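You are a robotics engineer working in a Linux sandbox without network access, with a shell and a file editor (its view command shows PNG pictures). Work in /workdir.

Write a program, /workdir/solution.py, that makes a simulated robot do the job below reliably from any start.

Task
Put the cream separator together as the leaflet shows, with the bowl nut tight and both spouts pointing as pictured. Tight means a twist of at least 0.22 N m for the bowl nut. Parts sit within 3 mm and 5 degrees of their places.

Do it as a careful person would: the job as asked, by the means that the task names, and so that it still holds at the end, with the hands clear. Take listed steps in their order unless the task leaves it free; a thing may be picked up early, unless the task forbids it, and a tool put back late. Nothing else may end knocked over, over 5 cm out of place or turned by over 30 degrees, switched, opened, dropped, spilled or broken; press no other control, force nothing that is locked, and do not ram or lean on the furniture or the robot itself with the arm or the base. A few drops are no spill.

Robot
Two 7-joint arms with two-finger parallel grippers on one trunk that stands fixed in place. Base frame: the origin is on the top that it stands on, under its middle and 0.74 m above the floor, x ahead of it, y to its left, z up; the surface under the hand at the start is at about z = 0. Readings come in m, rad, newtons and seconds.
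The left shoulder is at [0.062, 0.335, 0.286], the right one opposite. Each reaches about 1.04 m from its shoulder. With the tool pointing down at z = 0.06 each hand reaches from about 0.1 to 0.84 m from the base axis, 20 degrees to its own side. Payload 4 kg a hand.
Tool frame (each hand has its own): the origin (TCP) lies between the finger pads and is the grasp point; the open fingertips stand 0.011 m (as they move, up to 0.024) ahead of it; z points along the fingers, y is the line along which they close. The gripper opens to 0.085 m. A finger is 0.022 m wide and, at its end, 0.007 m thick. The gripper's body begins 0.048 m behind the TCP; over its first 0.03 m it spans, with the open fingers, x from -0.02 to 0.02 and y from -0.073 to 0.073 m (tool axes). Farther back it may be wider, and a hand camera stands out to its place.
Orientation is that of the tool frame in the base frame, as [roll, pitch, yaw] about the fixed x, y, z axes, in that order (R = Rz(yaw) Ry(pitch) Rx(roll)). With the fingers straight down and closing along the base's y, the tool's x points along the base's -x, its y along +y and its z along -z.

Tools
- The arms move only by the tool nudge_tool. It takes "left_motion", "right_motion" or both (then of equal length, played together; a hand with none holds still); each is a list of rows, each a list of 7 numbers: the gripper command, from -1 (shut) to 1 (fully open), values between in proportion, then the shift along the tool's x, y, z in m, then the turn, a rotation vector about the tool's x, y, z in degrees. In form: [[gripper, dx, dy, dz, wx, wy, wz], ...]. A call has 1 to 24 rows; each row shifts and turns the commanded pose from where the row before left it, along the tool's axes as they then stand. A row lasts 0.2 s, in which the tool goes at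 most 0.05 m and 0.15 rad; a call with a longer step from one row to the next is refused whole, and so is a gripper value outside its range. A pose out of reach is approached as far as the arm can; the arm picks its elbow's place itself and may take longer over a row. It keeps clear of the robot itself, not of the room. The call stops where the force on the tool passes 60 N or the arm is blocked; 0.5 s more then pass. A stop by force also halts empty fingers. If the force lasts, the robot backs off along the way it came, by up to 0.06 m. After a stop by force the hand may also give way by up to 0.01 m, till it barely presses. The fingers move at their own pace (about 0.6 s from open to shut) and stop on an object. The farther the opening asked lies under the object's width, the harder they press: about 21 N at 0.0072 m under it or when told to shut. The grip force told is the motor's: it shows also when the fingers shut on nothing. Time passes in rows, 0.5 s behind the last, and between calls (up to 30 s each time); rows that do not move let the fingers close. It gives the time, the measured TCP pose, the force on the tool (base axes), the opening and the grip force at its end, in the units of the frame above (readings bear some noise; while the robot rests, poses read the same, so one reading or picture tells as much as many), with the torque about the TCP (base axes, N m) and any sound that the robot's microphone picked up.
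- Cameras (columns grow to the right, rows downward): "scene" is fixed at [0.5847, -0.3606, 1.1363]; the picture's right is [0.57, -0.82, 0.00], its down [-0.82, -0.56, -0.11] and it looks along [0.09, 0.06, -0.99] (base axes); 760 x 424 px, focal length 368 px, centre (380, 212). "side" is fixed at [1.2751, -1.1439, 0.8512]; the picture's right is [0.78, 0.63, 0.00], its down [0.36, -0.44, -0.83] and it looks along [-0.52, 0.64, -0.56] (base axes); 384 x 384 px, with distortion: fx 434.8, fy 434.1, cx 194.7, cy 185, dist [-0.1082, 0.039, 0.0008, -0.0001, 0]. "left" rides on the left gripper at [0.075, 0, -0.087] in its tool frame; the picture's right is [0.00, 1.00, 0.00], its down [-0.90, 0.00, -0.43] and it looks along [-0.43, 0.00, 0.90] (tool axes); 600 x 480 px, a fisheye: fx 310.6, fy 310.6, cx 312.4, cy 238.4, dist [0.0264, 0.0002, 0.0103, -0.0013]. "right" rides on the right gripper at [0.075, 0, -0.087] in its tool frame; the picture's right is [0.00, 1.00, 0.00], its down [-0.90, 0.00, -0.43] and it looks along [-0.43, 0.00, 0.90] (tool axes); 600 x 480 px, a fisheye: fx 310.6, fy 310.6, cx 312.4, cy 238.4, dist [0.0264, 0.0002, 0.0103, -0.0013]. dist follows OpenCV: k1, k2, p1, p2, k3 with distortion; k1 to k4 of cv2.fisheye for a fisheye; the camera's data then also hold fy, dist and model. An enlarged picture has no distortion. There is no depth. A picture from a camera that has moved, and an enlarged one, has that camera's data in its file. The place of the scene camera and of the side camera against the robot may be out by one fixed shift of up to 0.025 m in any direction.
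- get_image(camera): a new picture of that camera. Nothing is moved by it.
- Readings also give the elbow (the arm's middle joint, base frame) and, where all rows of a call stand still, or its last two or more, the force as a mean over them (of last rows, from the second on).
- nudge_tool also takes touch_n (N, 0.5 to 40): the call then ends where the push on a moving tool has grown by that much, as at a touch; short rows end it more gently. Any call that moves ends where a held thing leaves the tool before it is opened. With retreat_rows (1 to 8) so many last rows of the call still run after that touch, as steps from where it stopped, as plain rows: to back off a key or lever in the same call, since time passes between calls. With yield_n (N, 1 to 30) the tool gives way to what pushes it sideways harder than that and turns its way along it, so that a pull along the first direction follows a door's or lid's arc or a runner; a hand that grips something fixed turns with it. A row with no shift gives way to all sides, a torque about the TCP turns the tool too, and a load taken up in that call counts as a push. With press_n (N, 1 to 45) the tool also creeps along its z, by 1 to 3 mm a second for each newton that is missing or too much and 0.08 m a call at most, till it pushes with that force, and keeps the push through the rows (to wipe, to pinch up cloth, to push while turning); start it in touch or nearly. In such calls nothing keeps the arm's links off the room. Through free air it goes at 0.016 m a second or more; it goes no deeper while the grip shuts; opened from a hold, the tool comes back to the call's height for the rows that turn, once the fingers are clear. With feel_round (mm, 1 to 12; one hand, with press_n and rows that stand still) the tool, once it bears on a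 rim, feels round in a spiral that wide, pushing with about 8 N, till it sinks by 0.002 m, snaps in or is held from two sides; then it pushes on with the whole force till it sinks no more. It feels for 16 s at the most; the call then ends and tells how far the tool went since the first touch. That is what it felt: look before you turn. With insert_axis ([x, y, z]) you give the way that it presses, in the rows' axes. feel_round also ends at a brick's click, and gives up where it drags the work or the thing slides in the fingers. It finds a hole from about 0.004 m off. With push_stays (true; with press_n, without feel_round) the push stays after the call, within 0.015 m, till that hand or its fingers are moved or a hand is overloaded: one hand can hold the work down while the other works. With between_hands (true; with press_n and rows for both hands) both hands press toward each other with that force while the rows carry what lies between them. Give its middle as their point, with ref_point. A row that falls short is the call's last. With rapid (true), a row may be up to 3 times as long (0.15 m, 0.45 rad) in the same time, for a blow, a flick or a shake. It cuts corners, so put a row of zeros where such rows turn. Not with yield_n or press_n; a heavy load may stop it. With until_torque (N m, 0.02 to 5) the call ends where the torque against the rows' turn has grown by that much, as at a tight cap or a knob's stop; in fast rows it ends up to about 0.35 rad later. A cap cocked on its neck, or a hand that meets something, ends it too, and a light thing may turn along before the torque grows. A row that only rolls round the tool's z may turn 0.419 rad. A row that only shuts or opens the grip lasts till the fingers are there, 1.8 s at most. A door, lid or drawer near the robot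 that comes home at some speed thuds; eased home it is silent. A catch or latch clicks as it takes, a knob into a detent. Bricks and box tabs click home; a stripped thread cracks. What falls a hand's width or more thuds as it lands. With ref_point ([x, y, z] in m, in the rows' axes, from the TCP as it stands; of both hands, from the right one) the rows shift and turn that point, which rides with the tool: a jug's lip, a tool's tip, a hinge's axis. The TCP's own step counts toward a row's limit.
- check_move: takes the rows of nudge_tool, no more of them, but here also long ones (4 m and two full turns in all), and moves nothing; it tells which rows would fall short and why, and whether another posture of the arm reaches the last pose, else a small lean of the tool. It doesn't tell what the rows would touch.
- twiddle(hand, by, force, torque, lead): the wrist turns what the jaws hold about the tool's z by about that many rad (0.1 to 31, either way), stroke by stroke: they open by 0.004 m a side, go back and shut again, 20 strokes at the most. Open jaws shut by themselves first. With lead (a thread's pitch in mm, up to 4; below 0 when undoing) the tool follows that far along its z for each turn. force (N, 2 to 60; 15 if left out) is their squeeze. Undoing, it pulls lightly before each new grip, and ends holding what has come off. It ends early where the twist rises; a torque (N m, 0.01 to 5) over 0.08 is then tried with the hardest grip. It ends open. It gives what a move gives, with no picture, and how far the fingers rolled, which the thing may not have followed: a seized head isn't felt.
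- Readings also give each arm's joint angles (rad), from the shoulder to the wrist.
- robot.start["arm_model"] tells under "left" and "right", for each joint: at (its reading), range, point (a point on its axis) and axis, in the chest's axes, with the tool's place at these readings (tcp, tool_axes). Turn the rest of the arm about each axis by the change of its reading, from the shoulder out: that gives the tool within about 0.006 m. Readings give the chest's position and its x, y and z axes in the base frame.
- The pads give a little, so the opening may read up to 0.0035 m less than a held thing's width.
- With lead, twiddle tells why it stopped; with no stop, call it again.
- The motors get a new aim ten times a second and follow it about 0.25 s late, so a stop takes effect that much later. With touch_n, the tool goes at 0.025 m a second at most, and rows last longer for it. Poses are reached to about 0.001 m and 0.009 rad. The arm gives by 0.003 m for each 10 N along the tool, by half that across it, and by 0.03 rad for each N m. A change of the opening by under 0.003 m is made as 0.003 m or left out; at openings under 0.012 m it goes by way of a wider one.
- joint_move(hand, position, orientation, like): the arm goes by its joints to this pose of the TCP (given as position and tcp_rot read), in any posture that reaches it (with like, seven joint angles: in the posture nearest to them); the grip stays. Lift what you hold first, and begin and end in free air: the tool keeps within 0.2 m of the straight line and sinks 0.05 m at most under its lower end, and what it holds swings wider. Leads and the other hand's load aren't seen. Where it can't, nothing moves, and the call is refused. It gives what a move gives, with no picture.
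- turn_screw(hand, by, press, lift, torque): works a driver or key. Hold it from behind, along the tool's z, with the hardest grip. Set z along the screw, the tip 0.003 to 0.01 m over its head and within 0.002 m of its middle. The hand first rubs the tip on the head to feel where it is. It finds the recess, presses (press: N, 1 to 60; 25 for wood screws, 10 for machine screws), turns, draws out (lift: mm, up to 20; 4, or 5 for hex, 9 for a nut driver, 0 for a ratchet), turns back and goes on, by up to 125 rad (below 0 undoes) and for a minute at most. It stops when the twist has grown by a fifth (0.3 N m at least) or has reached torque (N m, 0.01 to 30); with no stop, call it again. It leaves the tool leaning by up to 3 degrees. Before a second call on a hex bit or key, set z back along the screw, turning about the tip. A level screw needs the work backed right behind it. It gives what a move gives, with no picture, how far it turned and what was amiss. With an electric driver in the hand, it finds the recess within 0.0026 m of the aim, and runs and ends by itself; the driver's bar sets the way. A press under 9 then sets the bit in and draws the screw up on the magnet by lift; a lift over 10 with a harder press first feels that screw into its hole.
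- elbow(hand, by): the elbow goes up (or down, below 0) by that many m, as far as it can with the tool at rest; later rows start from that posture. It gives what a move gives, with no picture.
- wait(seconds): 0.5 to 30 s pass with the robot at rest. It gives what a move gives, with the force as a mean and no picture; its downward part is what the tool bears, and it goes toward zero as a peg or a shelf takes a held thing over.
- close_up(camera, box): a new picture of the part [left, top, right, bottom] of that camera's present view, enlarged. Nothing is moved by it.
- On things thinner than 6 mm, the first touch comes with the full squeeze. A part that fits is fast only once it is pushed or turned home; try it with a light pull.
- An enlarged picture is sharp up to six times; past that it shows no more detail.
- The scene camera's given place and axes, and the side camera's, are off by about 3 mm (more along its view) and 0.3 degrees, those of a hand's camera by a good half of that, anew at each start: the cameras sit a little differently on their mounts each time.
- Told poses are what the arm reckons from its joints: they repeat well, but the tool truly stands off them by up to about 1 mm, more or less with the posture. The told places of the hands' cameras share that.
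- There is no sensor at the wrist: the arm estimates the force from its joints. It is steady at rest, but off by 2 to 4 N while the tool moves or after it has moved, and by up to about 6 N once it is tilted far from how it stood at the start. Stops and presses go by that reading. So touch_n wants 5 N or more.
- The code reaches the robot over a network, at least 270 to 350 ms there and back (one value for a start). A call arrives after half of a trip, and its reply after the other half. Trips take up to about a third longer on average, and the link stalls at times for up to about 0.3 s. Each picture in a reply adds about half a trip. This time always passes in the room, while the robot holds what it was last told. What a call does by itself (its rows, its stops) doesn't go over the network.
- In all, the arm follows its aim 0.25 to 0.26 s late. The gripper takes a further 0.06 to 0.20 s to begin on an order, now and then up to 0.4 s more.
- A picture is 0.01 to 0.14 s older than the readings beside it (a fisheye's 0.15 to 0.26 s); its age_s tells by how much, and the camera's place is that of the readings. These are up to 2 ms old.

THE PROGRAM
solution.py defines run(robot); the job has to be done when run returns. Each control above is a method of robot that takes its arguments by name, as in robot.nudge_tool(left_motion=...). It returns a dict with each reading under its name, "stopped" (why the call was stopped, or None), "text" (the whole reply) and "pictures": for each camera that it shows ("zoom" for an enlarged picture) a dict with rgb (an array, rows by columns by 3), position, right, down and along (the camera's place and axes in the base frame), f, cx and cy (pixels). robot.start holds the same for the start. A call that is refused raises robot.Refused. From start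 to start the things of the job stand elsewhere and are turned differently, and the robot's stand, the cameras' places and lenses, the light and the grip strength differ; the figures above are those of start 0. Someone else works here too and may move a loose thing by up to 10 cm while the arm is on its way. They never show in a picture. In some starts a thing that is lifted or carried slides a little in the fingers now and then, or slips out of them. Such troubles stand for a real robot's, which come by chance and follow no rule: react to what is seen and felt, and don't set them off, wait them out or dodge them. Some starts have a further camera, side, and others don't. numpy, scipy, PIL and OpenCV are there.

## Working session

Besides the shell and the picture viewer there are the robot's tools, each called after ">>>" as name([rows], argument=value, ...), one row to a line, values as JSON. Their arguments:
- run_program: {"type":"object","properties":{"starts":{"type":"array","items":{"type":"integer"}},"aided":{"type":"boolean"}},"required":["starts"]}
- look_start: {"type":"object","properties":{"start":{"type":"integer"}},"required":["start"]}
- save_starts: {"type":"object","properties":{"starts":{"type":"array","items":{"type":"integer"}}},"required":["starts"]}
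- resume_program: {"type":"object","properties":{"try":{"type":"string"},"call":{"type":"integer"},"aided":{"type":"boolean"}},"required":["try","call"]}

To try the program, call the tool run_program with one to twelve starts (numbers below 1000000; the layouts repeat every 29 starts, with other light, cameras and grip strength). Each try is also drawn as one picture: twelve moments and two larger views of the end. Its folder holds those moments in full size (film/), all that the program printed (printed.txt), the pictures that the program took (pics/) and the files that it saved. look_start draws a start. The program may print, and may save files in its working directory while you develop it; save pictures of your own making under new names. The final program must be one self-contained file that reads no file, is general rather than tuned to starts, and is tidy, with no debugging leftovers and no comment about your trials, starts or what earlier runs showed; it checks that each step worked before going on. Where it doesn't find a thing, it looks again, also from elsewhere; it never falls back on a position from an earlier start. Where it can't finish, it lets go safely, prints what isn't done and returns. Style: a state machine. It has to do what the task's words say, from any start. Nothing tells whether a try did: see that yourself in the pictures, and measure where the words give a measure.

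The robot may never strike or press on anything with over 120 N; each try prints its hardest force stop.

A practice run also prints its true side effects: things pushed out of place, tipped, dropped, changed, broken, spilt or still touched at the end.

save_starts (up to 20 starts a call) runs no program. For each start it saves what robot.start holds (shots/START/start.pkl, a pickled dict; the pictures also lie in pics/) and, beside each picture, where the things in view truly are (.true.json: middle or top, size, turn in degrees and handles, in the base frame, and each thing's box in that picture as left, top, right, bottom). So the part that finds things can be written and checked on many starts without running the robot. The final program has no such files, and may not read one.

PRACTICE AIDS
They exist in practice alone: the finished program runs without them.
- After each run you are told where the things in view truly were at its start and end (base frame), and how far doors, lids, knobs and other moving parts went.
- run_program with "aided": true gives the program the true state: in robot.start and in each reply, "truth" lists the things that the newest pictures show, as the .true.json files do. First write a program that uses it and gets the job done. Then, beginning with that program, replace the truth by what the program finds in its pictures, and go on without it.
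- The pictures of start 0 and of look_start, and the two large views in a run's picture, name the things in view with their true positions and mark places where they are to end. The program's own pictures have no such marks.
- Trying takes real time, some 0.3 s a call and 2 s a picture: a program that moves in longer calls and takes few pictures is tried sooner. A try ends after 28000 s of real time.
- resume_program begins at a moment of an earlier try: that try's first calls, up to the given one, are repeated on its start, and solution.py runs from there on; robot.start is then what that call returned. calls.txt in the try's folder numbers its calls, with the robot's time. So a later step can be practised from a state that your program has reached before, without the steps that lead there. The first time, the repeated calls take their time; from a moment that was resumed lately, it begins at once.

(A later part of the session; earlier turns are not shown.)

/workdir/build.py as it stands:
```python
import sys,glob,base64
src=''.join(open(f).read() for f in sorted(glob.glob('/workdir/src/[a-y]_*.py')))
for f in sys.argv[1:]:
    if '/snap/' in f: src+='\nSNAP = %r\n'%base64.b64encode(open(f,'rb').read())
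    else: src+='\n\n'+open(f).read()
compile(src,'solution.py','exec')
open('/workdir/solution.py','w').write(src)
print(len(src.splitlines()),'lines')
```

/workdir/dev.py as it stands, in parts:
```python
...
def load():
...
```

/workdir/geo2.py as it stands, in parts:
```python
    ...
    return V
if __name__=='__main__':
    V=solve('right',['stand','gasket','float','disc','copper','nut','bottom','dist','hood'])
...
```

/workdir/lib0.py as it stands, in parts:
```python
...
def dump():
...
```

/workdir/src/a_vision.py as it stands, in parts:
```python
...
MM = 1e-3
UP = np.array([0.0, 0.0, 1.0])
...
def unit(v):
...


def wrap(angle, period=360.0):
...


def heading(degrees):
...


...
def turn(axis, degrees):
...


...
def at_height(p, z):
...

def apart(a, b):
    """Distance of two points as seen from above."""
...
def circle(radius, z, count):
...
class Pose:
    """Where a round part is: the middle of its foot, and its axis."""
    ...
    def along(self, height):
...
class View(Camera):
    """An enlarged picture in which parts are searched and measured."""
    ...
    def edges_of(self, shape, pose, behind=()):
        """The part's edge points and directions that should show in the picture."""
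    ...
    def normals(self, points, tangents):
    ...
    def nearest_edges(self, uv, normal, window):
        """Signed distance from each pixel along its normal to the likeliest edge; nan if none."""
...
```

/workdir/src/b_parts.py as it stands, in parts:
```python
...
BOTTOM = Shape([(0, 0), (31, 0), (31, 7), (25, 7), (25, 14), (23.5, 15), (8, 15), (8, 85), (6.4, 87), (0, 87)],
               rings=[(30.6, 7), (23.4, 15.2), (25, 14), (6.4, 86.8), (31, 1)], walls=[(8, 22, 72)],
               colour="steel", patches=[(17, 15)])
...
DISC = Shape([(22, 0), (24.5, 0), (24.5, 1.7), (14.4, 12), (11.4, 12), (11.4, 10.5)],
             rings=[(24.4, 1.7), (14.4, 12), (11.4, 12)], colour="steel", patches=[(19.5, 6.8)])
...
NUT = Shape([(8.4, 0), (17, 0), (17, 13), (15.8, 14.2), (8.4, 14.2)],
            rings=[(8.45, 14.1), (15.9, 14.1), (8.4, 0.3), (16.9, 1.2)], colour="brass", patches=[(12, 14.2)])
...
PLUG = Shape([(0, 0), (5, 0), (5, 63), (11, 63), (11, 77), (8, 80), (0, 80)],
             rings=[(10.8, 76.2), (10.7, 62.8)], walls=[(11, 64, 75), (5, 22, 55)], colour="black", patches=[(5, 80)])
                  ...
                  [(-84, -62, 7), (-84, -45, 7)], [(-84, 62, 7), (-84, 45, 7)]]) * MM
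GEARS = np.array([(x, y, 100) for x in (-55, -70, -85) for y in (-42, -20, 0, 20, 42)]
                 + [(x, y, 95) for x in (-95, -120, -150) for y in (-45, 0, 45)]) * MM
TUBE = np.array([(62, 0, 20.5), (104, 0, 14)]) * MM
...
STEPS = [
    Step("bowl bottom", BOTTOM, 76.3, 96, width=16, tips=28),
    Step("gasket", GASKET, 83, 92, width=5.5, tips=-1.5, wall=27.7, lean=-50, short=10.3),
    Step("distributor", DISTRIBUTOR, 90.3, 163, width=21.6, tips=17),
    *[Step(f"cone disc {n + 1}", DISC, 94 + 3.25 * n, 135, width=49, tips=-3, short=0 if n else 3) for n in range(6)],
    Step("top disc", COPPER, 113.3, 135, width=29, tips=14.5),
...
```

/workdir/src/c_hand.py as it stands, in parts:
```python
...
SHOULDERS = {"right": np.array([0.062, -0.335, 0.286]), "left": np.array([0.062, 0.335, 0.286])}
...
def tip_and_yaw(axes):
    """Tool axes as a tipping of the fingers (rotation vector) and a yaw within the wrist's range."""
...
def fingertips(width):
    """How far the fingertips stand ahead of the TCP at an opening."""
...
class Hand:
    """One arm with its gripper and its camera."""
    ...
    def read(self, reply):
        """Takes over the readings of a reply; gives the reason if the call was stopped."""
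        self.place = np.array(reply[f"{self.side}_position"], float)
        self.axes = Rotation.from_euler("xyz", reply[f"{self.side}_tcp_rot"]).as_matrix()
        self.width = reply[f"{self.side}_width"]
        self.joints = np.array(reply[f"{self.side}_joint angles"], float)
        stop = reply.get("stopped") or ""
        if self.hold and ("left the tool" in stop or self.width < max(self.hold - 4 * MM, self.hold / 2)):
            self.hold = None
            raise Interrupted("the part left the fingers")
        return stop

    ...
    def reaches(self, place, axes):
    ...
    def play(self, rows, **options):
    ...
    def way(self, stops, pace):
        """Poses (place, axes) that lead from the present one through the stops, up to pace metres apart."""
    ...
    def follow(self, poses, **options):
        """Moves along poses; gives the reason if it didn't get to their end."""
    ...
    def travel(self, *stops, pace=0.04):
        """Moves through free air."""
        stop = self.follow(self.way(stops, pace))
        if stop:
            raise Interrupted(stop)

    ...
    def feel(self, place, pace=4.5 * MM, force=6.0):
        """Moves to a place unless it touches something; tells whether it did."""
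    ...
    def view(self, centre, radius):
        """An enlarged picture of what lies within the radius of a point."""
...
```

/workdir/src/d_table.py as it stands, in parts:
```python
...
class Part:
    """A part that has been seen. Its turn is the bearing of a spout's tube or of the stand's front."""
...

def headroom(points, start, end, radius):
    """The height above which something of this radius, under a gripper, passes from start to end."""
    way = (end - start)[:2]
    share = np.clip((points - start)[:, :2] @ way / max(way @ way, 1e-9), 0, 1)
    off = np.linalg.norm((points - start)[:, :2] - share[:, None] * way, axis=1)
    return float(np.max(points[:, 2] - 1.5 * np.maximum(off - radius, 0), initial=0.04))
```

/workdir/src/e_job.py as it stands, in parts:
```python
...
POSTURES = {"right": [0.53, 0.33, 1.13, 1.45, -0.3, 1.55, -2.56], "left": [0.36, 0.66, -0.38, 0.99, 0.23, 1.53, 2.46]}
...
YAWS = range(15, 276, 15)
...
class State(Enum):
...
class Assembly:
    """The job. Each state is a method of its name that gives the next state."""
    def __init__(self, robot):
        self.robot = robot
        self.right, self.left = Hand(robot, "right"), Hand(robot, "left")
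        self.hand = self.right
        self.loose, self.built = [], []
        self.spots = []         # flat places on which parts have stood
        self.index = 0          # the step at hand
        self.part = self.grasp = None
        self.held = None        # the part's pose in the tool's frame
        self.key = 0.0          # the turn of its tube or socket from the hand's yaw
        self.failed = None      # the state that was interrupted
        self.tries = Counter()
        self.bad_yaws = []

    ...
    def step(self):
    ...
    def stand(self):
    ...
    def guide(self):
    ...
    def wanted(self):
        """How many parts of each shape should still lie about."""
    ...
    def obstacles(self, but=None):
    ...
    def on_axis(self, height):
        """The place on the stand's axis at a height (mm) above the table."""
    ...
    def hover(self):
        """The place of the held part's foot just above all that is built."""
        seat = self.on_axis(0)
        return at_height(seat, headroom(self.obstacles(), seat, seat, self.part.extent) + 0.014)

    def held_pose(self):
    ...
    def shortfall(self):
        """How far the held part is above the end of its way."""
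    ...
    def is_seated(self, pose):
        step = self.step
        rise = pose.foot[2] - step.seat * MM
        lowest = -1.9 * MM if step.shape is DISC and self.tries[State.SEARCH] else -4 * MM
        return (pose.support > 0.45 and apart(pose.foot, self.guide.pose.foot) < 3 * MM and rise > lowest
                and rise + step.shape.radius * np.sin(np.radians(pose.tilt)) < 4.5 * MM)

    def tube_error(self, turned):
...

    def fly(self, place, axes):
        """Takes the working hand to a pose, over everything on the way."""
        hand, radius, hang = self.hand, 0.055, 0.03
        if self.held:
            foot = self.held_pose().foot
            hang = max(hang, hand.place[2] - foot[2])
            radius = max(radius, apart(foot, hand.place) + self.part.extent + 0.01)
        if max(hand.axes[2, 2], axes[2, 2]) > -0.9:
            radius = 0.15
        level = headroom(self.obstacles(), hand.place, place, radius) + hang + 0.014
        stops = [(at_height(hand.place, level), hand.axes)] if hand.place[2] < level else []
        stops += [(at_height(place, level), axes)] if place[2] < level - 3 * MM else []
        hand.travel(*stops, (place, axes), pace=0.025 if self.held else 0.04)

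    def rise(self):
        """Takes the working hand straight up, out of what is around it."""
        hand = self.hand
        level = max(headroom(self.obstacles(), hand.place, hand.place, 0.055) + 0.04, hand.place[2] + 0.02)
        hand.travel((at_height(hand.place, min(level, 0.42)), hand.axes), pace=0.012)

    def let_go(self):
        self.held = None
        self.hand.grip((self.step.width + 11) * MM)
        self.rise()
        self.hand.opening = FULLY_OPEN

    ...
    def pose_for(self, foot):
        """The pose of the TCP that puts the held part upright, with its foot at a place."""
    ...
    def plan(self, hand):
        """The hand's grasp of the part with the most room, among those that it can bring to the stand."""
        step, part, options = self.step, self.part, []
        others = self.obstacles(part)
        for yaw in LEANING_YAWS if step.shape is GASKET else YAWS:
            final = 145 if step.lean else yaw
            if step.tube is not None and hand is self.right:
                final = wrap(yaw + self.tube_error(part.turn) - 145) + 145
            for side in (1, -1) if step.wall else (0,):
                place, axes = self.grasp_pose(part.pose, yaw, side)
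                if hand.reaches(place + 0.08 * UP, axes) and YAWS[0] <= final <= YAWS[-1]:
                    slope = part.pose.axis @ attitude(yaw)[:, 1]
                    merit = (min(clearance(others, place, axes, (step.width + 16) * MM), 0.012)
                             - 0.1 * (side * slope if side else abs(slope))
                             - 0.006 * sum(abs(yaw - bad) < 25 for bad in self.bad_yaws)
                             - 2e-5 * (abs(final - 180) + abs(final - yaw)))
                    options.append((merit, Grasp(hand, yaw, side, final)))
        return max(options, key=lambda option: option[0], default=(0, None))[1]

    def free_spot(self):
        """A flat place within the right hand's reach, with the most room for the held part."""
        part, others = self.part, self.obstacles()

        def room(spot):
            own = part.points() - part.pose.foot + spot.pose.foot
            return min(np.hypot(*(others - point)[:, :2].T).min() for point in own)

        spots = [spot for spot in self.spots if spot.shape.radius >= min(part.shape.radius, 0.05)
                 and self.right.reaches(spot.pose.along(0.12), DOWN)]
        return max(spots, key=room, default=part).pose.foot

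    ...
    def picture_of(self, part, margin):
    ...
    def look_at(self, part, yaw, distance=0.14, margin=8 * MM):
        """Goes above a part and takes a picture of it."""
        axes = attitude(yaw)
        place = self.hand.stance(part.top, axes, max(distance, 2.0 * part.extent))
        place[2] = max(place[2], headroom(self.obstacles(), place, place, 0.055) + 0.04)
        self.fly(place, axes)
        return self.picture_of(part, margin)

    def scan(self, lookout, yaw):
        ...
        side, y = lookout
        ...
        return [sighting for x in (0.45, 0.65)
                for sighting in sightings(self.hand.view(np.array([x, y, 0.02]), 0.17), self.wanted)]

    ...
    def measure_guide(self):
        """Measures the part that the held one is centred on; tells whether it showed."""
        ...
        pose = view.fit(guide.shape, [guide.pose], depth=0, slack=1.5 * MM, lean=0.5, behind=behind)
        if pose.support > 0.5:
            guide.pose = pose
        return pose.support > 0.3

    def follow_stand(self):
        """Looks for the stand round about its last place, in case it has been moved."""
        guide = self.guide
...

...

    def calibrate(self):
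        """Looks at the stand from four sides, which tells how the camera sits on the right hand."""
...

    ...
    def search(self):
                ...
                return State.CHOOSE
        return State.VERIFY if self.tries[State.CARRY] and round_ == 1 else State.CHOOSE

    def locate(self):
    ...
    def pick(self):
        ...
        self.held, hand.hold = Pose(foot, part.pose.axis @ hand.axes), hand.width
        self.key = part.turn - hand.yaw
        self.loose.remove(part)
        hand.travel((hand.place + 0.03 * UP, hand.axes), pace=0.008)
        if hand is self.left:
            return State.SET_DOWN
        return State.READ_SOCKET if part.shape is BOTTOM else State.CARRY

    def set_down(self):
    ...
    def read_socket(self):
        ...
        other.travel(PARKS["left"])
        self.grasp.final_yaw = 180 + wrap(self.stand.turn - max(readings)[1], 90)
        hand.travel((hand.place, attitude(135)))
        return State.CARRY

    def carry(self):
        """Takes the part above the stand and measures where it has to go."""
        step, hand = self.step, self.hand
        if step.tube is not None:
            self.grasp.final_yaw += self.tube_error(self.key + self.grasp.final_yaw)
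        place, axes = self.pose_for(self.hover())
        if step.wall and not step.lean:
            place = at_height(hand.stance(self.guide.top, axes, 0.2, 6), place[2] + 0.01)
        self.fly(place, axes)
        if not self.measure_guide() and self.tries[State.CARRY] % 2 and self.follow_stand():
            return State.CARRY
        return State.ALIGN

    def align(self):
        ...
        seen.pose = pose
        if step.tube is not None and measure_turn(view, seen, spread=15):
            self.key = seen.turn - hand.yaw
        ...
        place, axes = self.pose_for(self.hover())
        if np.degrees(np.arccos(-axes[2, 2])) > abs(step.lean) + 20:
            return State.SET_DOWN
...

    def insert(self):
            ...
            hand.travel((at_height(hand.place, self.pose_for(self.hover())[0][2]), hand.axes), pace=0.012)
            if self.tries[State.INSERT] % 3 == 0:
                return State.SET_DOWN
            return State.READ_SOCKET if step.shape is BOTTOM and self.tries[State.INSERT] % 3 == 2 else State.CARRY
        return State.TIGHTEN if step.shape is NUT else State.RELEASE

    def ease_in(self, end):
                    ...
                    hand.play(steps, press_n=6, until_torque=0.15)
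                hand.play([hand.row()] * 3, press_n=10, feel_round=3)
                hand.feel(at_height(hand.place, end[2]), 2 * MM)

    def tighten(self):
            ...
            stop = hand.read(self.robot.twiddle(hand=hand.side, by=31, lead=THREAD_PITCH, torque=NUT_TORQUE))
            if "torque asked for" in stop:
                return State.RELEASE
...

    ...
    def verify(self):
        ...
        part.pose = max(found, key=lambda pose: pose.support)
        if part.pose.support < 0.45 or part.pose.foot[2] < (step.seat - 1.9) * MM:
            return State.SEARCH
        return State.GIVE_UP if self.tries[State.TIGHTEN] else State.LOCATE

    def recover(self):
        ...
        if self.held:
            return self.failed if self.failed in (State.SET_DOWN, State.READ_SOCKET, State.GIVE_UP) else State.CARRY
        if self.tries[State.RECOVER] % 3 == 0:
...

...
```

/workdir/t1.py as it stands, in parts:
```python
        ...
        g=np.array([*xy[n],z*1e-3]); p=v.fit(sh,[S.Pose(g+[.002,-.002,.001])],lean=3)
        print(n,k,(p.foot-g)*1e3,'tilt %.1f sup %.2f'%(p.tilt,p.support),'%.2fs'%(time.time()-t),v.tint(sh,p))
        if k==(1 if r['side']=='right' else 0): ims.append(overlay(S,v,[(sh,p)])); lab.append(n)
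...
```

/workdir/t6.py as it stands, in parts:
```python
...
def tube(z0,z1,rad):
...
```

```bash
cd /workdir && python3 - <<'E'
p='src/e_job.py'; s=open(p).read()
def rep(a,b,n=1):
    global s
    assert s.count(a)>=1,a
    assert n!=1 or s.count(a)==1,a
    s=s.replace(a,b)
rep('''        self.key = 0.0          # the turn of its tube or socket from the hand's yaw''','''        self.key = None         # the turn of its tube or socket from the hand's yaw''')
rep('''if step.shape is DISC and self.tries[State.SEARCH] else''','''if step.shape is DISC and self.tries[State.RECOVER] else''')
rep('''        self.key = part.turn - hand.yaw
        self.loose.remove(part)
        hand.travel((hand.place + 0.03 * UP, hand.axes), pace=0.008)
        if hand is self.left:
            return State.SET_DOWN
        return State.READ_SOCKET if part.shape is BOTTOM else State.CARRY
''','''        self.key = None if part.shape is BOTTOM else part.turn - hand.yaw
        self.loose.remove(part)
        if part.shape is NUT and apart(part.pose.foot, self.stand.pose.foot) < 0.01 and self.shortfall() < 2 * MM:
            return State.TIGHTEN
        hand.travel((hand.place + 0.03 * UP, hand.axes), pace=0.008)
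        return State.CARRY
''')
rep('''        self.grasp.final_yaw = 180 + wrap(self.stand.turn - max(readings)[1], 90)
''','''        self.key = max(readings)[1]
        self.grasp.final_yaw = 180 + wrap(self.stand.turn - self.key, 90)
''')
rep('''        step, hand = self.step, self.hand
        if step.tube is not None:
            self.grasp.final_yaw += self.tube_error(self.key + self.grasp.final_yaw)
        place, axes = self.pose_for(self.hover())
        if step.wall''','''        step, hand = self.step, self.hand
        if hand is self.left:
            return State.SET_DOWN
        if self.key is None:
            return State.READ_SOCKET
        if step.tube is not None:
            self.grasp.final_yaw += self.tube_error(self.key + self.grasp.final_yaw)
        place, axes = self.pose_for(self.hover())
        if step.wall''')
rep('''        if not self.measure_guide() and self.tries[State.CARRY] % 2 and self.follow_stand():
            return State.CARRY
        return State.ALIGN''','''        if not self.measure_guide() and self.follow_stand():
            return State.CARRY
        return State.ALIGN''')
rep('''        if pose.support > 0.5:
            shift = at_height(pose.foot - guide.pose.foot, 0)
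            for part in self.built:
                part.pose = replace(part.pose, foot=part.pose.foot + shift)
        return pose.support > 0.5
''','''        moved = pose.support > 0.5 and apart(pose.foot, guide.pose.foot) > 4 * MM
        if moved:
            shift = at_height(pose.foot - guide.pose.foot, 0)
            for part in self.built:
                part.pose = replace(part.pose, foot=part.pose.foot + shift)
        return moved
''')
rep('''        """Looks for the stand round about its last place, in case it has been moved."""''','''        """Looks for the stand round about its last place; tells whether it has been moved."""''')
rep('''        if step.tube is not None and measure_turn(view, seen, spread=15):''','''        if step.tube is not None and measure_turn(self.picture_of(seen, 0), seen, spread=6):''')
rep('''            if self.tries[State.INSERT] % 3 == 0:
                return State.SET_DOWN
            return State.READ_SOCKET if step.shape is BOTTOM and self.tries[State.INSERT] % 3 == 2 else State.CARRY
''','''            if step.shape is BOTTOM:
                self.key = None
            return State.CARRY if self.tries[State.INSERT] % 3 else State.SET_DOWN
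''')
rep('''            if "torque asked for" in stop:''','''            if "torque asked for" in stop and self.held_pose().foot[2] < (self.step.seat + 3) * MM:''')
rep('''        if part.pose.support < 0.45 or part.pose.foot[2] < (step.seat - 1.9) * MM:
            return State.SEARCH
        return State.GIVE_UP if self.tries[State.TIGHTEN] else State.LOCATE
''','''        disc_below = step.shape is DISC and part.pose.foot[2] < (step.seat - 1.9) * MM
        return State.SEARCH if part.pose.support < 0.45 or disc_below else State.LOCATE
''')
rep('''        return State.VERIFY if self.tries[State.CARRY] and round_ == 1 else State.CHOOSE
''','''        if round_ == 1 and self.tries[State.CARRY]:
            return State.VERIFY
        return State.CHOOSE if round_ < 3 else State.GIVE_UP
''')
rep('''            return self.failed if self.failed in (State.SET_DOWN, State.READ_SOCKET, State.GIVE_UP) else State.CARRY''','''            return self.failed if self.failed in (State.SET_DOWN, State.GIVE_UP) else State.CARRY''')
rep('''        others = self.obstacles(part)
        for yaw in LEANING''','''        others = self.obstacles(part)
        fetched = self.free_spot() - part.pose.foot + 0.13 * UP if hand is self.left else np.zeros(3)
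        for yaw in LEANING''')
rep('''                if hand.reaches(place + 0.08 * UP, axes) and YAWS[0] <= final <= YAWS[-1]:''','''                reached = hand.reaches(place + 0.08 * UP, axes) and hand.reaches(place + fetched, axes)
                if reached and YAWS[0] <= final <= YAWS[-1]:''')
rep('''        """A flat place within the right hand's reach, with the most room for the held part."""
        part, others = self.part, self.obstacles()
''','''        """A flat place within the right hand's reach, with the most room for the part."""
        part, others = self.part, self.obstacles(self.part)
''')
rep('''among those that it can bring to the stand."""''','''among those that it can bring where the part has to go."""''')
open(p,'w').write(s)
p='src/b_parts.py'; s=open(p).read()
rep('''GEARS = np.array([(x, y, 100) for x in (-55, -70, -85) for y in (-42, -20, 0, 20, 42)]
                 + [(x, y, 95) for x in (-95, -120, -150) for y in (-45, 0, 45)]) * MM''','''# The tops of its spindle, its gear housing and its crank.
GEARS = np.array([(0, 0, 96)] + [(x, y, 100) for x in (-55, -70, -85) for y in (-42, -20, 0, 20, 42)]
                 + [(x, y, 95) for x in (-95, -120, -150) for y in (-45, 0, 45)]) * MM
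# The middle line of a spout's tube.''')
open(p,'w').write(s)
p='src/c_hand.py'; s=open(p).read()
rep('''        stop = self.follow(self.way(stops, pace))
''','''        stop = self.follow(self.way([*stops, stops[-1]], pace))
''')
open(p,'w').write(s)
E
cat > x/debug.py <<'E'
import os, pickle, sys, time, traceback
np.set_printoptions(precision=1, suppress=True, linewidth=250)
_log = open('log.txt', 'w'); _JOB = []; _N = [0]; _CALLS = [0]; _LAST = [{}]
def note(*a):
    s = ' '.join('%.2f' % x if isinstance(x, float) else str(x) for x in a)
    _log.write('[%d] %s\n' % (_CALLS[0], s)); _log.flush()
def _name(shape): return next(n for n, s in globals().items() if s is shape)
_fit = View.fit
def _spy(view, shape, guesses, *a, **k):
    pose = _fit(view, shape, guesses, *a, **k)
    who = sys._getframe(1).f_code.co_name
    if who != 'sightings':
        note('  fit', who, _name(shape), 'd', (pose.foot - guesses[0].foot) * 1e3, 'at', pose.foot * 1e3, 'tilt %.1f' % pose.tilt, pose.support)
        os.makedirs('ov', exist_ok=True)
        im = view.rgb[..., ::-1].copy()
        pts, tg = view.edges_of(shape, pose, k.get('behind', ()))
        if len(pts) > 2:
            uv, n = view.normals(pts, tg); off = view.nearest_edges(uv, n, 2.5)
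            for (u, v), o in zip(uv, off):
                cv2.circle(im, (int(u * 8), int(v * 8)), 12, (0, 255, 0) if abs(o) < 1.8 else (0, 0, 255), -1, cv2.LINE_AA, 3)
        name = 'ov/%03d_%s_%d' % (_CALLS[0], who, _JOB[0].index)
        while os.path.exists(name + '.jpg'): name += 'b'
        cv2.imwrite(name + '.jpg', im)
        pic = {**view.source, 'rgb': cv2.imencode('.jpg', view.rgb, [1, 97])[1]}
        h = _JOB[0].hand
        pickle.dump(dict(pic=pic, mount=view.mount, shape=_name(shape), guesses=[(g.foot, g.axis) for g in guesses], pose=(pose.foot, pose.axis), support=pose.support,
                         hand=(h.place, h.axes, h.width), args=a[:4], kw={a: b for a, b in k.items() if a != 'behind'},
                         behind=[(_name(sh), p.foot, p.axis) for sh, p in k.get('behind', ())]), open(name + '.pkl', 'wb'))
    return pose
View.fit = _spy
_mt = measure_turn
def measure_turn(view, part, **k):
    ok = _mt(view, part, **k)
    if sys._getframe(1).f_code.co_name != 'sightings': note('  turn', _name(part.shape), ok, float(part.turn))
    return ok
_sq = View.square_turn
def _sq2(*a):
    r = _sq(*a); note('  square', *r); return r
View.square_turn = _sq2
_vinit = View.__init__
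def _vi(self, picture, mount, *a, **k):
    _vinit(self, picture, mount, *a, **k); self.source, self.mount = picture, mount.copy()
View.__init__ = _vi
class _Robot:
    def __init__(s, r): s._r = r; s.start = r.start; s.Refused = r.Refused
    def __getattr__(s, n):
        f = getattr(s._r, n)
        def g(**k):
            _CALLS[0] += 1
            try: r = f(**k)
            except s.Refused as e:
                note('  REFUSED', n, str(e)[:300]); raise
            t = r.get('text', '')
            if 'right_position' in r: _LAST[0] = r
            stop = str(r.get('stopped') or '')
            if 'changed by as much' in stop: note('  touch', np.array(r['right_position']) * 1e3, np.array(r['right_ft_force']))
            elif stop: note('  STOP', n, stop[:200])
            if n == 'twiddle': note('  twiddle', t[t.find('fingers rolled'):][:300].replace('\n', ' | '), np.array(r['right_position']) * 1e3)
            elif 'feel_round' in k or 'press_n' in k: note('  press', {a: b for a, b in k.items() if 'motion' not in a}, np.array(r['right_position']) * 1e3, r['right_tcp_rot'], r['right_ft_force'], ' | '.join(l for l in t.split('\n') if not l.startswith(('left_', 'right_', 'chest', 'time')))[:400])
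            else:
                for w in ('thud', 'click', 'crack', 'sound', 'short by'):
                    if w in t:
                        i = t.index(w); note('  TEXT', n, t[max(0, i - 100):i + 60].replace('\n', ' ')); break
            return r
        return g
def _trace(name):
    f = getattr(Assembly, name)
    def g(self):
        _JOB[:] = [self]
        i = self.index
        try: nxt = f(self)
        except Interrupted as e:
            note('%s(%d) INTERRUPTED' % (name, i), str(e)[:120], self.hand.place * 1e3, 'w %.1f' % (self.hand.width * 1e3), self.hand.joints); raise
        more = []
        if name == 'locate' and self.grasp: more = [self.grasp.hand.side, self.grasp.yaw, self.grasp.side, float(self.grasp.final_yaw)]
        if name == 'pick': more = ['w %.1f' % (self.hand.width * 1e3)]
        if name == 'insert' and self.held: more = [(self.held_pose().foot - self.on_axis(self.step.seat)) * 1e3, 'w %.1f' % (self.hand.width * 1e3)]
        if name == 'calibrate': more = [self.right.mount * 1e3]
        if name in ('survey', 'search'): more = ['%s %d,%d,%d' % (_name(p.shape), *p.pose.foot * 1e3) for p in self.loose]
        note('%s(%d) -> %s t=%.0f' % (name, i, nxt.name, _LAST[0].get('time', 0)), *more)
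        return nxt
    setattr(Assembly, name, g)
for _s in State:
    if _s is not State.END: _trace(_s.name.lower())
def run(robot):
    Assembly(_Robot(robot)).run()
E
cat > mock.py <<'E'
"""Kinematic stand-in for the robot and the vision, to exercise the state machine's logic."""
import sys, numpy as np, pickle, json, random, traceback
from scipy.spatial.transform import Rotation as R
from dev import load
S=load(); MM=1e-3
name=lambda sh:next(n for n,v in S.__dict__.items() if v is sh)
class World:
    def __init__(w,seed,trouble):
        w.r=random.Random(seed); w.trouble=trouble; w.t=0; w.calls=0; w.log=[]
        P=lambda sh,x,y,z,t=0:S.Part(sh,S.Pose(np.array([x,y,z])*MM),t)
        j=lambda:w.r.uniform(-15,15); a,b,c,d=j()+15,j(),j()+15,j()
        w.stand=P(S.STAND,542,-190,0,1)
        w.parts=[P(sh,x+a,y+b,z) for sh,x,y,z in [(S.BOTTOM,480,-402,10),(S.GASKET,654,-335,22.5),(S.DISTRIBUTOR,475,-480,10),*[(S.DISC,x,y,22.5) for x in (555,640) for y in (-487,-565,-643)],(S.COPPER,565,-407,22.5),(S.HOOD,470,-558,10),(S.NUT,569,-329,10),(S.FLOAT,649,-413,10),(S.PLUG,465,-636,10)]]
        w.parts+=[P(S.SKIM,638+c,-13+d,10,143),P(S.CREAM,623+c,191+d,10,-90),P(S.CHAMBER,443+c,-29+d,10),P(S.TANK,447+c,158+d,10)]
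        w.start=pickle.load(open('shots/%d/start.pkl'%(seed%29),'rb'))
        w.h={s:dict(p=np.array(w.start[s+'_position']),R=R.from_euler('xyz',w.start[s+'_tcp_rot']).as_matrix(),w=.085,held=None) for s in('left','right')}
        w.placed=[]
    class Refused(Exception): pass
    def reply(w,stop=None):
        w.calls+=1; w.t+=.9
        if w.calls>4000: raise RuntimeError('endless')
        d=dict(stopped=stop,text='',time=w.t)
        for s,h in w.h.items():
            d[s+'_position']=h['p'].tolist(); d[s+'_tcp_rot']=R.from_matrix(h['R']).as_euler('xyz').tolist(); d[s+'_width']=h['w']; d[s+'_joint angles']=S.POSTURES[s]
        return d
    def step_of(w,p):
        return next(s for s in S.STEPS[min(len([q for q in w.placed if q is not p]),17):]+S.STEPS if s.shape is p.shape)
    def drop(w,h):
        p=h['held'][0]; h['held']=None; st=w.step_of(p)
        if S.apart(p.pose.foot,w.stand.pose.foot)<.004:
            z=st.seat+(st.short if p.shape is S.NUT and p.pose.foot[2]>.15 else 0)
            p.pose=S.Pose(S.at_height(w.stand.pose.foot,z*MM)); w.placed.append(p)
            if w.r.random()<w.trouble*.5 and p.shape is not S.NUT: p.pose=S.Pose(p.pose.foot+[0,0,.006],S.unit(np.array([.12,0,1]))); w.log.append('askew '+name(p.shape))
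        elif S.apart(p.pose.foot,w.stand.pose.foot)<.12: p.pose=S.Pose(np.array([.70,-.2+w.r.uniform(-.1,.1),0]))
        else: p.pose=S.Pose(S.at_height(p.pose.foot,.01))
    def nudge_tool(w,left_motion=None,right_motion=None,touch_n=None,**k):
        side='left' if left_motion else 'right'; rows=left_motion or right_motion; h=w.h[side]
        assert 1<=len(rows)<=24; json.dumps(rows)
        for row in rows:
            assert -1<=row[0]<=1 and np.linalg.norm(row[1:4])<=.05 and np.radians(np.linalg.norm(row[4:]))<=.15,row
        if w.r.random()<w.trouble*.02: w.log.append('force stop'); return w.reply('force')
        for row in rows:
            w.t+=max(.2,np.linalg.norm(row[1:4])/.025 if touch_n else 0)
            ask=(row[0]+1)/2*.085
            if h['held'] and ask>h['w']+.001: w.drop(h)
            if not h['held']:
                if ask<.001 and h['w']>.001:
                    for p in w.parts:
                        st=w.step_of(p); tip=h['p']+h['R']@[np.sign(st.lean)*.011,0,S.fingertips(st.width*MM)]
                        if abs(S.apart(tip,p.pose.along(st.tips*MM))-st.wall*MM)<.004 and abs(tip[2]-p.pose.foot[2]-st.tips*MM)<.009:
                            h['held']=(p,(p.pose.foot-h['p'])@h['R'],p.pose.axis@h['R'],p.turn-S.tip_and_yaw(h['R'])[1]+w.r.uniform(-4,4)); ask=st.width*MM
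                            if p in w.placed: w.placed.remove(p)
                            break
                if abs(ask-.0575)<1e-4:
                    g=w.parts[1]; a=h['R'][:,1]
                    if abs(g.pose.foot[2]-.0225)<1e-6 and S.apart(g.pose.foot,h['p'])<.005: g.pose=S.Pose(g.pose.foot+.006*a-[0,0,.001],S.turn(np.cross(S.UP,a),8)@S.UP)
                h['w']=ask
            p1=h['p']+h['R']@row[1:4]; R1=h['R']@R.from_rotvec(row[4:],degrees=True).as_matrix()
            if np.linalg.norm(p1-.31*R1[:,2]-S.SHOULDERS[side])>.733: w.log.append('short %s %s'%(side,p1.round(3))); return w.reply()
            h['p'],h['R']=p1,R1
            if h['held']:
                p,f,a,key=h['held']; p.pose=S.Pose(h['p']+h['R']@f,h['R']@a); p.turn=key+S.tip_and_yaw(h['R'])[1]; st=w.step_of(p)
                on=S.apart(p.pose.foot,w.stand.pose.foot)<.01
                floor=(st.seat+st.short-(3 if p.shape is S.GASKET else 0))*MM if on else .01
                if on and touch_n and w.r.random()<w.trouble*.03: w.log.append('jam '+name(p.shape)); return w.reply('touch')
                if p.pose.foot[2]<floor-1e-4 and (h['R']@row[1:4])[2]<0:
                    dz=floor-p.pose.foot[2]; h['p'][2]+=dz; p.pose.foot[2]+=dz; return w.reply('touch')
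                if w.r.random()<w.trouble*.01:
                    w.log.append('slip '+name(p.shape)); w.drop(h); h['w']=0; return w.reply('the held thing left the tool')
            elif touch_n and w.r.random()<w.trouble*.05:
                p=min([q for q in w.parts if q not in w.placed] or w.parts,key=lambda p:S.apart(p.pose.foot,h['p']))
                to=S.at_height(p.pose.foot+S.heading(w.r.uniform(0,360))*w.r.uniform(.02,.1),.01)
                if p not in w.placed and p.shape is not S.PLUG and to[0]<.7 and all(S.apart(to,q.pose.foot)>p.extent+q.extent+.005 for q in w.parts+[w.stand] if q is not p):
                    p.pose=S.Pose(to); w.log.append('moved '+name(p.shape))
        return w.reply()
    def twiddle(w,hand,**k):
        h=w.h[hand]; n=next(p for p in w.parts if p.shape is S.NUT); dz=min(.005,n.pose.foot[2]-.144); h['p'][2]-=dz; n.pose.foot[2]-=dz; w.t+=60
        h['held']=None; h['w']=.05
        if n not in w.placed: w.placed.append(n)
        return w.reply('the twist at the wrist rose to the torque asked for' if dz<.005 else None)
    def joint_move(w,hand,position,orientation,like):
        w.h[hand].update(p=np.array(position),R=R.from_euler('xyz',orientation).as_matrix()); return w.reply()
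class V:
    def __init__(v,w,c,r): v.w,v.c,v.r=w,c,r; w.t+=.8; w.calls+=1
    def fit(v,shape,guesses,reach=.005,depth=.005,slack=0,lean=0,behind=()):
        g=guesses[0]; c=[p for p in v.w.parts+[v.w.stand] if p.shape is shape and S.apart(p.pose.foot,g.foot)<reach+.002 and abs(p.pose.foot[2]-g.foot[2])<depth+.004]
        if not c: return S.Pose(g.foot.copy(),g.axis,.1)
        p=max(c,key=lambda p:p.pose.foot[2]); return S.Pose(p.pose.foot+np.random.normal(0,2e-4,3),p.pose.axis.copy(),.8)
    def square_turn(v,*a): return 3.,.8
def mt(v,part,spread=180):
    part.turn=S.wrap(next(p.turn for p in v.w.parts+[v.w.stand] if p.shape is part.shape)); return True
S.measure_turn=mt; S.credit=lambda v,s,p:p.support; S.solve_mount=lambda *a:np.zeros(6)
S.sightings=lambda v,wanted:[(.8,S.Part(p.shape,S.Pose(p.pose.foot.copy()+1e-5,support=.8),p.turn)) for p in v.w.parts+[v.w.stand] if wanted[p.shape] and S.apart(p.pose.foot,v.c)<v.r and p.pose.foot[2]<.03]
S.Hand.view=lambda h,c,r:V(h.robot,c,r)
for st in S.State:
    if st is not S.State.END:
        def wrapit(n,f):
            def g(self):
                self.robot.log.append(n+str(self.index)); return f(self)
            return g
        setattr(S.Assembly,st.name.lower(),wrapit(st.name.lower(),getattr(S.Assembly,st.name.lower())))
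if __name__=='__main__':
    tr=float(sys.argv[1])
    for seed in range(int(sys.argv[2]),int(sys.argv[3])):
        w=World(seed,tr); np.random.seed(seed)
        try: S.run(w)
        except Exception: traceback.print_exc(); print(w.log[-30:]); continue
        ok=[p.shape for p in w.placed]==[s.shape for s in S.STEPS]
        print(seed,ok,'t=%d calls=%d'%(w.t,w.calls),[l for l in w.log if ' ' in l][:14],[round(p.turn) for p in w.parts if p.shape in S.SPOUTS])
        if not ok or len(sys.argv)>4: print('   ',' '.join(w.log[-(500 if len(sys.argv)>4 else 60):]))
E
python3 build.py x/debug.py && time python3 mock.py 0 0 6
```

```text
1481 lines
The separator is assembled.
0 True t=905 calls=381 [] [306, 56]
The separator is assembled.
1 True t=905 calls=380 [] [306, 56]
The separator is assembled.
2 True t=906 calls=381 [] [306, 56]
Not done: skim milk spout, cream spout, float chamber, float, tank, plug
3 False t=716 calls=279 ['short right [0.64 0.04 0.23]', 'short right [0.64 0.04 0.23]', 'short right [0.64 0.04 0.24]', 'short right [0.64 0.04 0.24]', 'short right [0.64 0.04 0.24]', 'short right [0.64 0.04 0.24]', 'short right [0.64 0.04 0.24]', 'short right [0.64 0.04 0.24]', 'short right [0.64 0.04 0.24]', 'short right [0.64 0.04 0.24]'] [143, -90]
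    align8 insert8 release8 verify8 choose9 locate9 approach9 pick9 carry9 align9 insert9 release9 verify9 choose10 locate10 approach10 pick10 carry10 align10 insert10 release10 verify10 choose11 locate11 approach11 pick11 carry11 align11 insert11 tighten11 release11 verify11 choose12 locate12 approach12 pick12 carry12 short right [0.64 0.04 0.23] recover12 carry12 short right [0.64 0.04 0.23] recover12 short right [0.64 0.04 0.24] recover12 short right [0.64 0.04 0.24] recover12 short right [0.64 0.04 0.24] recover12 short right [0.64 0.04 0.24] recover12 short right [0.64 0.04 0.24] recover12 short right [0.64 0.04 0.24] recover12 short right [0.64 0.04 0.24] recover12 short right [0.64 0.04 0.24] give_up12 set_down12 finish12
The separator is assembled.
4 True t=909 calls=382 [] [306, 56]
The separator is assembled.
5 True t=904 calls=381 [] [306, 56]sol:1280: RuntimeWarning: invalid value encountered in arccos

real	0m22.980s
user	0m23.042s
sys	0m0.060s
```

```bash
cd /workdir && python3 - <<'E'
p='src/e_job.py'; s=open(p).read()
def rep(a,b,n=1):
    global s
    assert s.count(a)>=1,a
    assert n!=1 or s.count(a)==1,a
    s=s.replace(a,b)
a=s.index('    def fly(self'); b=s.index('    def let_go(self')
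s=s[:a]+'''    def fly(self, place, axes):
        """Takes the working hand to a pose, over everything on the way."""
        hand, points = self.hand, self.obstacles()
        pace = 0.025 if self.held else 0.04
        way, levels = hand.way([(place, axes)], pace), []
        for point, frame in way:
            levels.append(headroom(points, point, 0.075 if frame[2, 2] < -0.9 else 0.16) + 0.044)
            if self.held:
                foot = point + frame @ self.held.foot
                levels[-1] = max(levels[-1], headroom(points, foot, self.part.extent + 0.02) + point[2] - foot[2] + 0.014)
        levels = np.minimum(np.maximum.accumulate(levels), np.maximum.accumulate(levels[::-1])[::-1])
        stops = [(at_height(point, max(point[2], level)), frame) for (point, frame), level in zip(way, levels)]
        hand.travel(*stops[int(levels[0] < hand.place[2]):], (place, axes), pace=pace)

    def rise(self):
        """Takes the working hand straight up, out of what is around it."""
        hand = self.hand
        level = max(headroom(self.obstacles(), hand.place, 0.055) + 0.04, hand.place[2] + 0.02)
        hand.follow(hand.way([(at_height(hand.place, min(level, 0.42)), hand.axes)], 0.012))

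'''+s[b:]
rep("headroom(self.obstacles(), seat, seat, self.part.extent) + 0.014","headroom(self.obstacles(), seat, self.part.extent + 0.02) + 0.014")
rep("headroom(self.obstacles(), place, place, 0.055) + 0.04)","headroom(self.obstacles(), place, 0.075) + 0.044)")
rep("if np.degrees(np.arccos(-axes[2, 2])) > abs(step.lean) + 20:","if Pose(place, -axes[:, 2]).tilt > abs(step.lean) + 20:")
open(p,'w').write(s)
p='src/d_table.py'; s=open(p).read()
a=s.index('def headroom(')
s=s[:a]+'''def headroom(points, place, radius):
    """The height above which something of this radius, under a gripper, is clear of the points round a place."""
    off = np.hypot(*(points - place)[:, :2].T)
    return float(np.max(points[:, 2] - 1.5 * np.maximum(off - radius, 0), initial=0.04))
'''
open(p,'w').write(s)
E
python3 build.py x/debug.py && (python3 mock.py 0 0 12 | grep -v assembled & python3 mock.py 0.1 100 112 | grep -v assembled > /tmp/m2; wait; cat /tmp/m2)
```

```text
1479 lines
0 True t=904 calls=381 [] [306, 56]
1 True t=903 calls=379 [] [306, 56]
2 True t=905 calls=380 [] [306, 56]
3 True t=906 calls=381 [] [306, 56]
4 True t=908 calls=381 [] [306, 56]
5 True t=904 calls=380 [] [306, 56]
6 True t=905 calls=381 [] [306, 56]
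7 True t=908 calls=381 [] [306, 56]
8 True t=904 calls=379 [] [306, 56]
9 True t=905 calls=381 [] [306, 56]
10 True t=905 calls=381 [] [306, 56]
11 True t=905 calls=380 [] [306, 56]
Not done: hood, bowl nut, skim milk spout, cream spout, float chamber, float, tank, plug
100 False t=623 calls=317 ['force stop', 'jam DISC', 'jam DISC', 'moved DISC', 'askew HOOD', 'askew BOTTOM'] [143, -90]
    carry7 align7 insert7 release7 verify7 choose8 locate8 approach8 pick8 carry8 align8 insert8 release8 verify8 choose9 locate9 approach9 pick9 carry9 align9 insert9 release9 verify9 choose10 locate10 approach10 pick10 carry10 align10 insert10 release10 askew HOOD verify10 locate10 approach10 pick10 askew BOTTOM locate10 approach10 pick10 locate10 approach10 pick10 locate10 approach10 pick10 locate10 approach10 pick10 locate10 approach10 pick10 locate10 approach10 pick10 locate10 approach10 pick10 give_up10 finish10
101 True t=912 calls=385 ['jam HOOD', 'slip CREAM'] [306, 56]
102 True t=944 calls=402 ['force stop', 'moved CHAMBER'] [306, 56]
103 True t=897 calls=379 ['slip DISC', 'force stop', 'jam DISC'] [306, 56]
Not done: cone disc 6, top disc, hood, bowl nut, skim milk spout, cream spout, float chamber, float, tank, plug
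104 False t=543 calls=283 ['slip GASKET', 'force stop', 'slip DISC', 'slip DISC', 'askew DISC'] [143, -90]
    carry5 align5 insert5 release5 verify5 choose6 locate6 approach6 pick6 carry6 align6 insert6 release6 verify6 choose7 locate7 approach7 pick7 carry7 align7 insert7 release7 verify7 choose8 locate8 approach8 pick8 carry8 align8 insert8 slip DISC askew DISC recover8 verify8 locate8 approach8 pick8 locate8 approach8 pick8 locate8 approach8 pick8 locate8 approach8 pick8 locate8 approach8 pick8 locate8 approach8 pick8 locate8 approach8 pick8 locate8 approach8 pick8 give_up8 finish8
105 True t=897 calls=377 ['slip DISC', 'jam DISC'] [306, 56]
106 True t=933 calls=394 ['slip CHAMBER'] [306, 56]
107 True t=947 calls=399 ['slip BOTTOM', 'slip DISC', 'slip PLUG'] [306, 56]
Not done: cone disc 6, top disc, hood, bowl nut, skim milk spout, cream spout, float chamber, float, tank, plug
108 False t=524 calls=273 ['force stop', 'jam DISC', 'askew DISC'] [143, -90]
    choose6 locate6 approach6 force stop recover6 choose6 locate6 approach6 pick6 carry6 align6 insert6 jam DISC release6 verify6 choose7 locate7 approach7 pick7 carry7 align7 insert7 release7 verify7 choose8 locate8 approach8 pick8 carry8 align8 insert8 release8 askew DISC verify8 locate8 approach8 pick8 locate8 approach8 pick8 locate8 approach8 pick8 locate8 approach8 pick8 locate8 approach8 pick8 locate8 approach8 pick8 locate8 approach8 pick8 locate8 approach8 pick8 give_up8 finish8
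109 True t=898 calls=384 ['slip DISC', 'jam COPPER', 'slip HOOD', 'force stop', 'slip CHAMBER'] [306, 56]
110 True t=952 calls=407 ['moved GASKET', 'jam GASKET', 'jam HOOD', 'jam TANK'] [306, 56]
Not done: cone disc 4, cone disc 5, cone disc 6, top disc, hood, bowl nut, skim milk spout, cream spout, float chamber, float, tank, plug
111 False t=517 calls=264 ['askew BOTTOM', 'force stop', 'askew DISC'] [143, -90]
    release3 verify3 choose4 locate4 approach4 pick4 force stop locate4 approach4 pick4 carry4 align4 insert4 release4 verify4 choose5 locate5 approach5 pick5 carry5 align5 insert5 release5 verify5 choose6 locate6 approach6 pick6 carry6 align6 insert6 release6 askew DISC verify6 locate6 approach6 pick6 locate6 approach6 pick6 locate6 approach6 pick6 locate6 approach6 pick6 locate6 approach6 pick6 locate6 approach6 pick6 locate6 approach6 pick6 locate6 approach6 pick6 give_up6 finish6
```

```bash
cd /workdir && sed -i 's/                    for p in w.parts:\r\?$/                    for p in [q for q in w.parts if q not in w.placed[:-1]]:/' mock.py && (python3 mock.py 0.1 100 112 | grep -v assembled & python3 mock.py 0.3 200 212 | grep -v assembled > /tmp/m2; wait; cat /tmp/m2) | cut -c1-420
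cat > x/a.py <<'E'
PATIENCE = 4
def run(robot):
    job = Assembly(_Robot(robot))
    pick = int(abs(robot.start['left_position'][0] * 1e4) + abs(robot.start['right_position'][1] * 1e4)) % 4
    off = [0, 10, 25, 40][pick]
    note('experiment: socket off by', off)
    _rs = Assembly.read_socket
    def rs(self):
        nxt = _rs(self)
        if self.tries[State.READ_SOCKET] == 1: self.grasp.final_yaw += off
        return nxt
    Assembly.read_socket = rs
    _ease = Assembly.ease_in
    def ease(self, end):
        hand = self.hand
        note('ease_in from', self.shortfall() * 1e3, float(hand.yaw))
        if self.step.shape is BOTTOM:
            for _ in range(2):
                if self.shortfall() > 4 * MM:
                    hand.play([hand.row(rotation=(0, 0, 2.2))] * 24, press_n=6, until_torque=0.2)
                    note('rolled', self.shortfall() * 1e3, float(hand.yaw))
                    hand.feel(at_height(hand.place, end[2]), 2 * MM)
        if self.shortfall() > 4 * MM: _ease(self, end)
    Assembly.ease_in = ease
    _ch = Assembly.choose
    def ch(self):
        if self.index == 1: self.index = 12
        return _ch(self)
    Assembly.choose = ch
    _seated, _short, _ins = Assembly.is_seated, Assembly.shortfall, Assembly.insert
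    Assembly.is_seated = lambda self, pose: _seated(self, pose) or (self.index >= 15 and pose.support > 0.3)
    Assembly.shortfall = lambda self: _short(self) - (4 * MM if self.index >= 15 else 0)
    def ins(self):
        nxt = _ins(self)
        if self.step.shape is PLUG and nxt is State.RELEASE:
            hand = self.hand
            hand.feel(hand.place - 0.012 * UP, 2 * MM)
            note('plug', (self.held_pose().foot - self.on_axis(self.step.seat)) * 1e3)
            hand.view(self.held_pose().along(0.02), 0.03)
            hand.play([hand.row()] * 8, press_n=15)
            hand.view(self.held_pose().along(0.02), 0.03)
        return nxt
    Assembly.insert = ins
    job.run()
E
python3 build.py x/debug.py x/a.py
```

```text
100 True t=976 calls=420 ['force stop', 'jam DISC', 'jam DISC', 'moved DISC', 'askew HOOD', 'jam SKIM', 'slip TANK'] [306, 56]
101 True t=912 calls=385 ['jam HOOD', 'slip CREAM'] [306, 56]
102 True t=944 calls=402 ['force stop', 'moved CHAMBER'] [306, 56]
103 True t=897 calls=379 ['slip DISC', 'force stop', 'jam DISC'] [306, 56]
104 True t=1031 calls=453 ['slip GASKET', 'force stop', 'slip DISC', 'slip DISC', 'askew DISC', 'force stop', 'slip CREAM', 'moved CHAMBER', 'slip CHAMBER'] [306, 56]
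105 True t=897 calls=377 ['slip DISC', 'jam DISC'] [306, 56]
106 True t=933 calls=394 ['slip CHAMBER'] [306, 56]
107 True t=947 calls=399 ['slip BOTTOM', 'slip DISC', 'slip PLUG'] [306, 56]
108 True t=975 calls=419 ['force stop', 'jam DISC', 'askew DISC', 'askew DISC', 'slip CHAMBER'] [306, 56]
109 True t=898 calls=384 ['slip DISC', 'jam COPPER', 'slip HOOD', 'force stop', 'slip CHAMBER'] [306, 56]
110 True t=952 calls=407 ['moved GASKET', 'jam GASKET', 'jam HOOD', 'jam TANK'] [306, 56]
111 True t=1031 calls=445 ['askew BOTTOM', 'force stop', 'askew DISC', 'moved DISC', 'jam COPPER', 'force stop'] [306, 56]
200 True t=1215 calls=545 ['slip BOTTOM', 'askew BOTTOM', 'askew DISTRIBUTOR', 'moved DISC', 'askew DISC', 'force stop', 'askew DISC', 'force stop', 'jam DISC', 'askew SKIM', 'slip SKIM', 'slip CREAM', 'slip CREAM', 'slip FLOAT'] [306, 56]
201 True t=1264 calls=582 ['slip BOTTOM', 'slip BOTTOM', 'jam BOTTOM', 'askew GASKET', 'jam GASKET', 'jam GASKET', 'moved DISTRIBUTOR', 'moved DISTRIBUTOR', 'moved DISTRIBUTOR', 'slip DISC', 'slip DISC', 'slip DISC', 'slip DISC', 'askew DISC'] [306, 56]
202 True t=1059 calls=472 ['askew GASKET', 'jam DISC', 'jam DISC', 'slip DISC', 'jam DISC', 'jam COPPER', 'force stop', 'jam SKIM', 'jam CREAM', 'slip CREAM', 'moved FLOAT', 'slip TANK', 'askew TANK', 'slip PLUG'] [306, 56]
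203 True t=1198 calls=545 ['force stop', 'slip GASKET', 'askew GASKET', 'jam DISTRIBUTOR', 'askew DISTRIBUTOR', 'slip DISTRIBUTOR', 'askew DISTRIBUTOR', 'jam DISTRIBUTOR', 'jam DISC', 'askew HOOD', 'force stop', 'askew SKIM', 'jam CHAMBER', 'moved TANK'] [306, 56]
204 True t=1045 calls=470 ['jam DISTRIBUTOR', 'jam DISC', 'askew DISC', 'slip DISC', 'jam DISC', 'jam DISC', 'force stop', 'slip NUT', 'slip SKIM', 'force stop', 'slip CREAM', 'askew CHAMBER', 'jam CHAMBER', 'slip PLUG'] [306, 56]
205 True t=1105 calls=496 ['force stop', 'jam DISTRIBUTOR', 'jam DISTRIBUTOR', 'jam DISTRIBUTOR', 'askew DISTRIBUTOR', 'jam DISC', 'slip DISC', 'jam DISC', 'slip DISC', 'jam COPPER', 'askew HOOD', 'slip HOOD', 'moved CREAM', 'slip CREAM'] [306, 56]
206 True t=1196 calls=538 ['moved BOTTOM', 'askew BOTTOM', 'askew BOTTOM', 'jam GASKET', 'jam GASKET', 'jam DISTRIBUTOR', 'slip DISC', 'jam DISC', 'slip DISC', 'askew DISC', 'jam DISC', 'moved COPPER', 'moved COPPER', 'slip CHAMBER'] [306, 56]
207 True t=1226 calls=559 ['force stop', 'slip GASKET', 'askew GASKET', 'moved NUT', 'askew GASKET', 'jam DISTRIBUTOR', 'askew DISC', 'slip DISC', 'jam DISC', 'jam DISC', 'force stop', 'moved NUT', 'slip NUT', 'moved CREAM'] [306, 56]
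208 True t=1018 calls=442 ['askew BOTTOM', 'moved DISC', 'moved DISC', 'force stop', 'slip DISC', 'slip HOOD', 'force stop'] [306, 56]
209 True t=1085 calls=486 ['moved BOTTOM', 'slip GASKET', 'jam DISTRIBUTOR', 'jam DISC', 'force stop', 'jam DISC', 'slip DISC', 'jam COPPER', 'jam HOOD', 'askew CREAM', 'askew CHAMBER', 'askew PLUG'] [306, 56]
210 True t=1247 calls=575 ['slip BOTTOM', 'slip BOTTOM', 'jam DISTRIBUTOR', 'jam DISC', 'askew DISC', 'slip DISC', 'jam DISC', 'slip DISC', 'jam COPPER', 'moved HOOD', 'moved HOOD', 'moved HOOD', 'jam HOOD', 'moved NUT'] [306, 56]
211 True t=993 calls=438 ['slip BOTTOM', 'jam BOTTOM', 'force stop', 'jam GASKET', 'jam DISC', 'jam DISC', 'slip DISC', 'jam DISC', 'force stop', 'slip DISC', 'slip DISC', 'askew SKIM', 'slip PLUG'] [306, 56]
1525 lines
```

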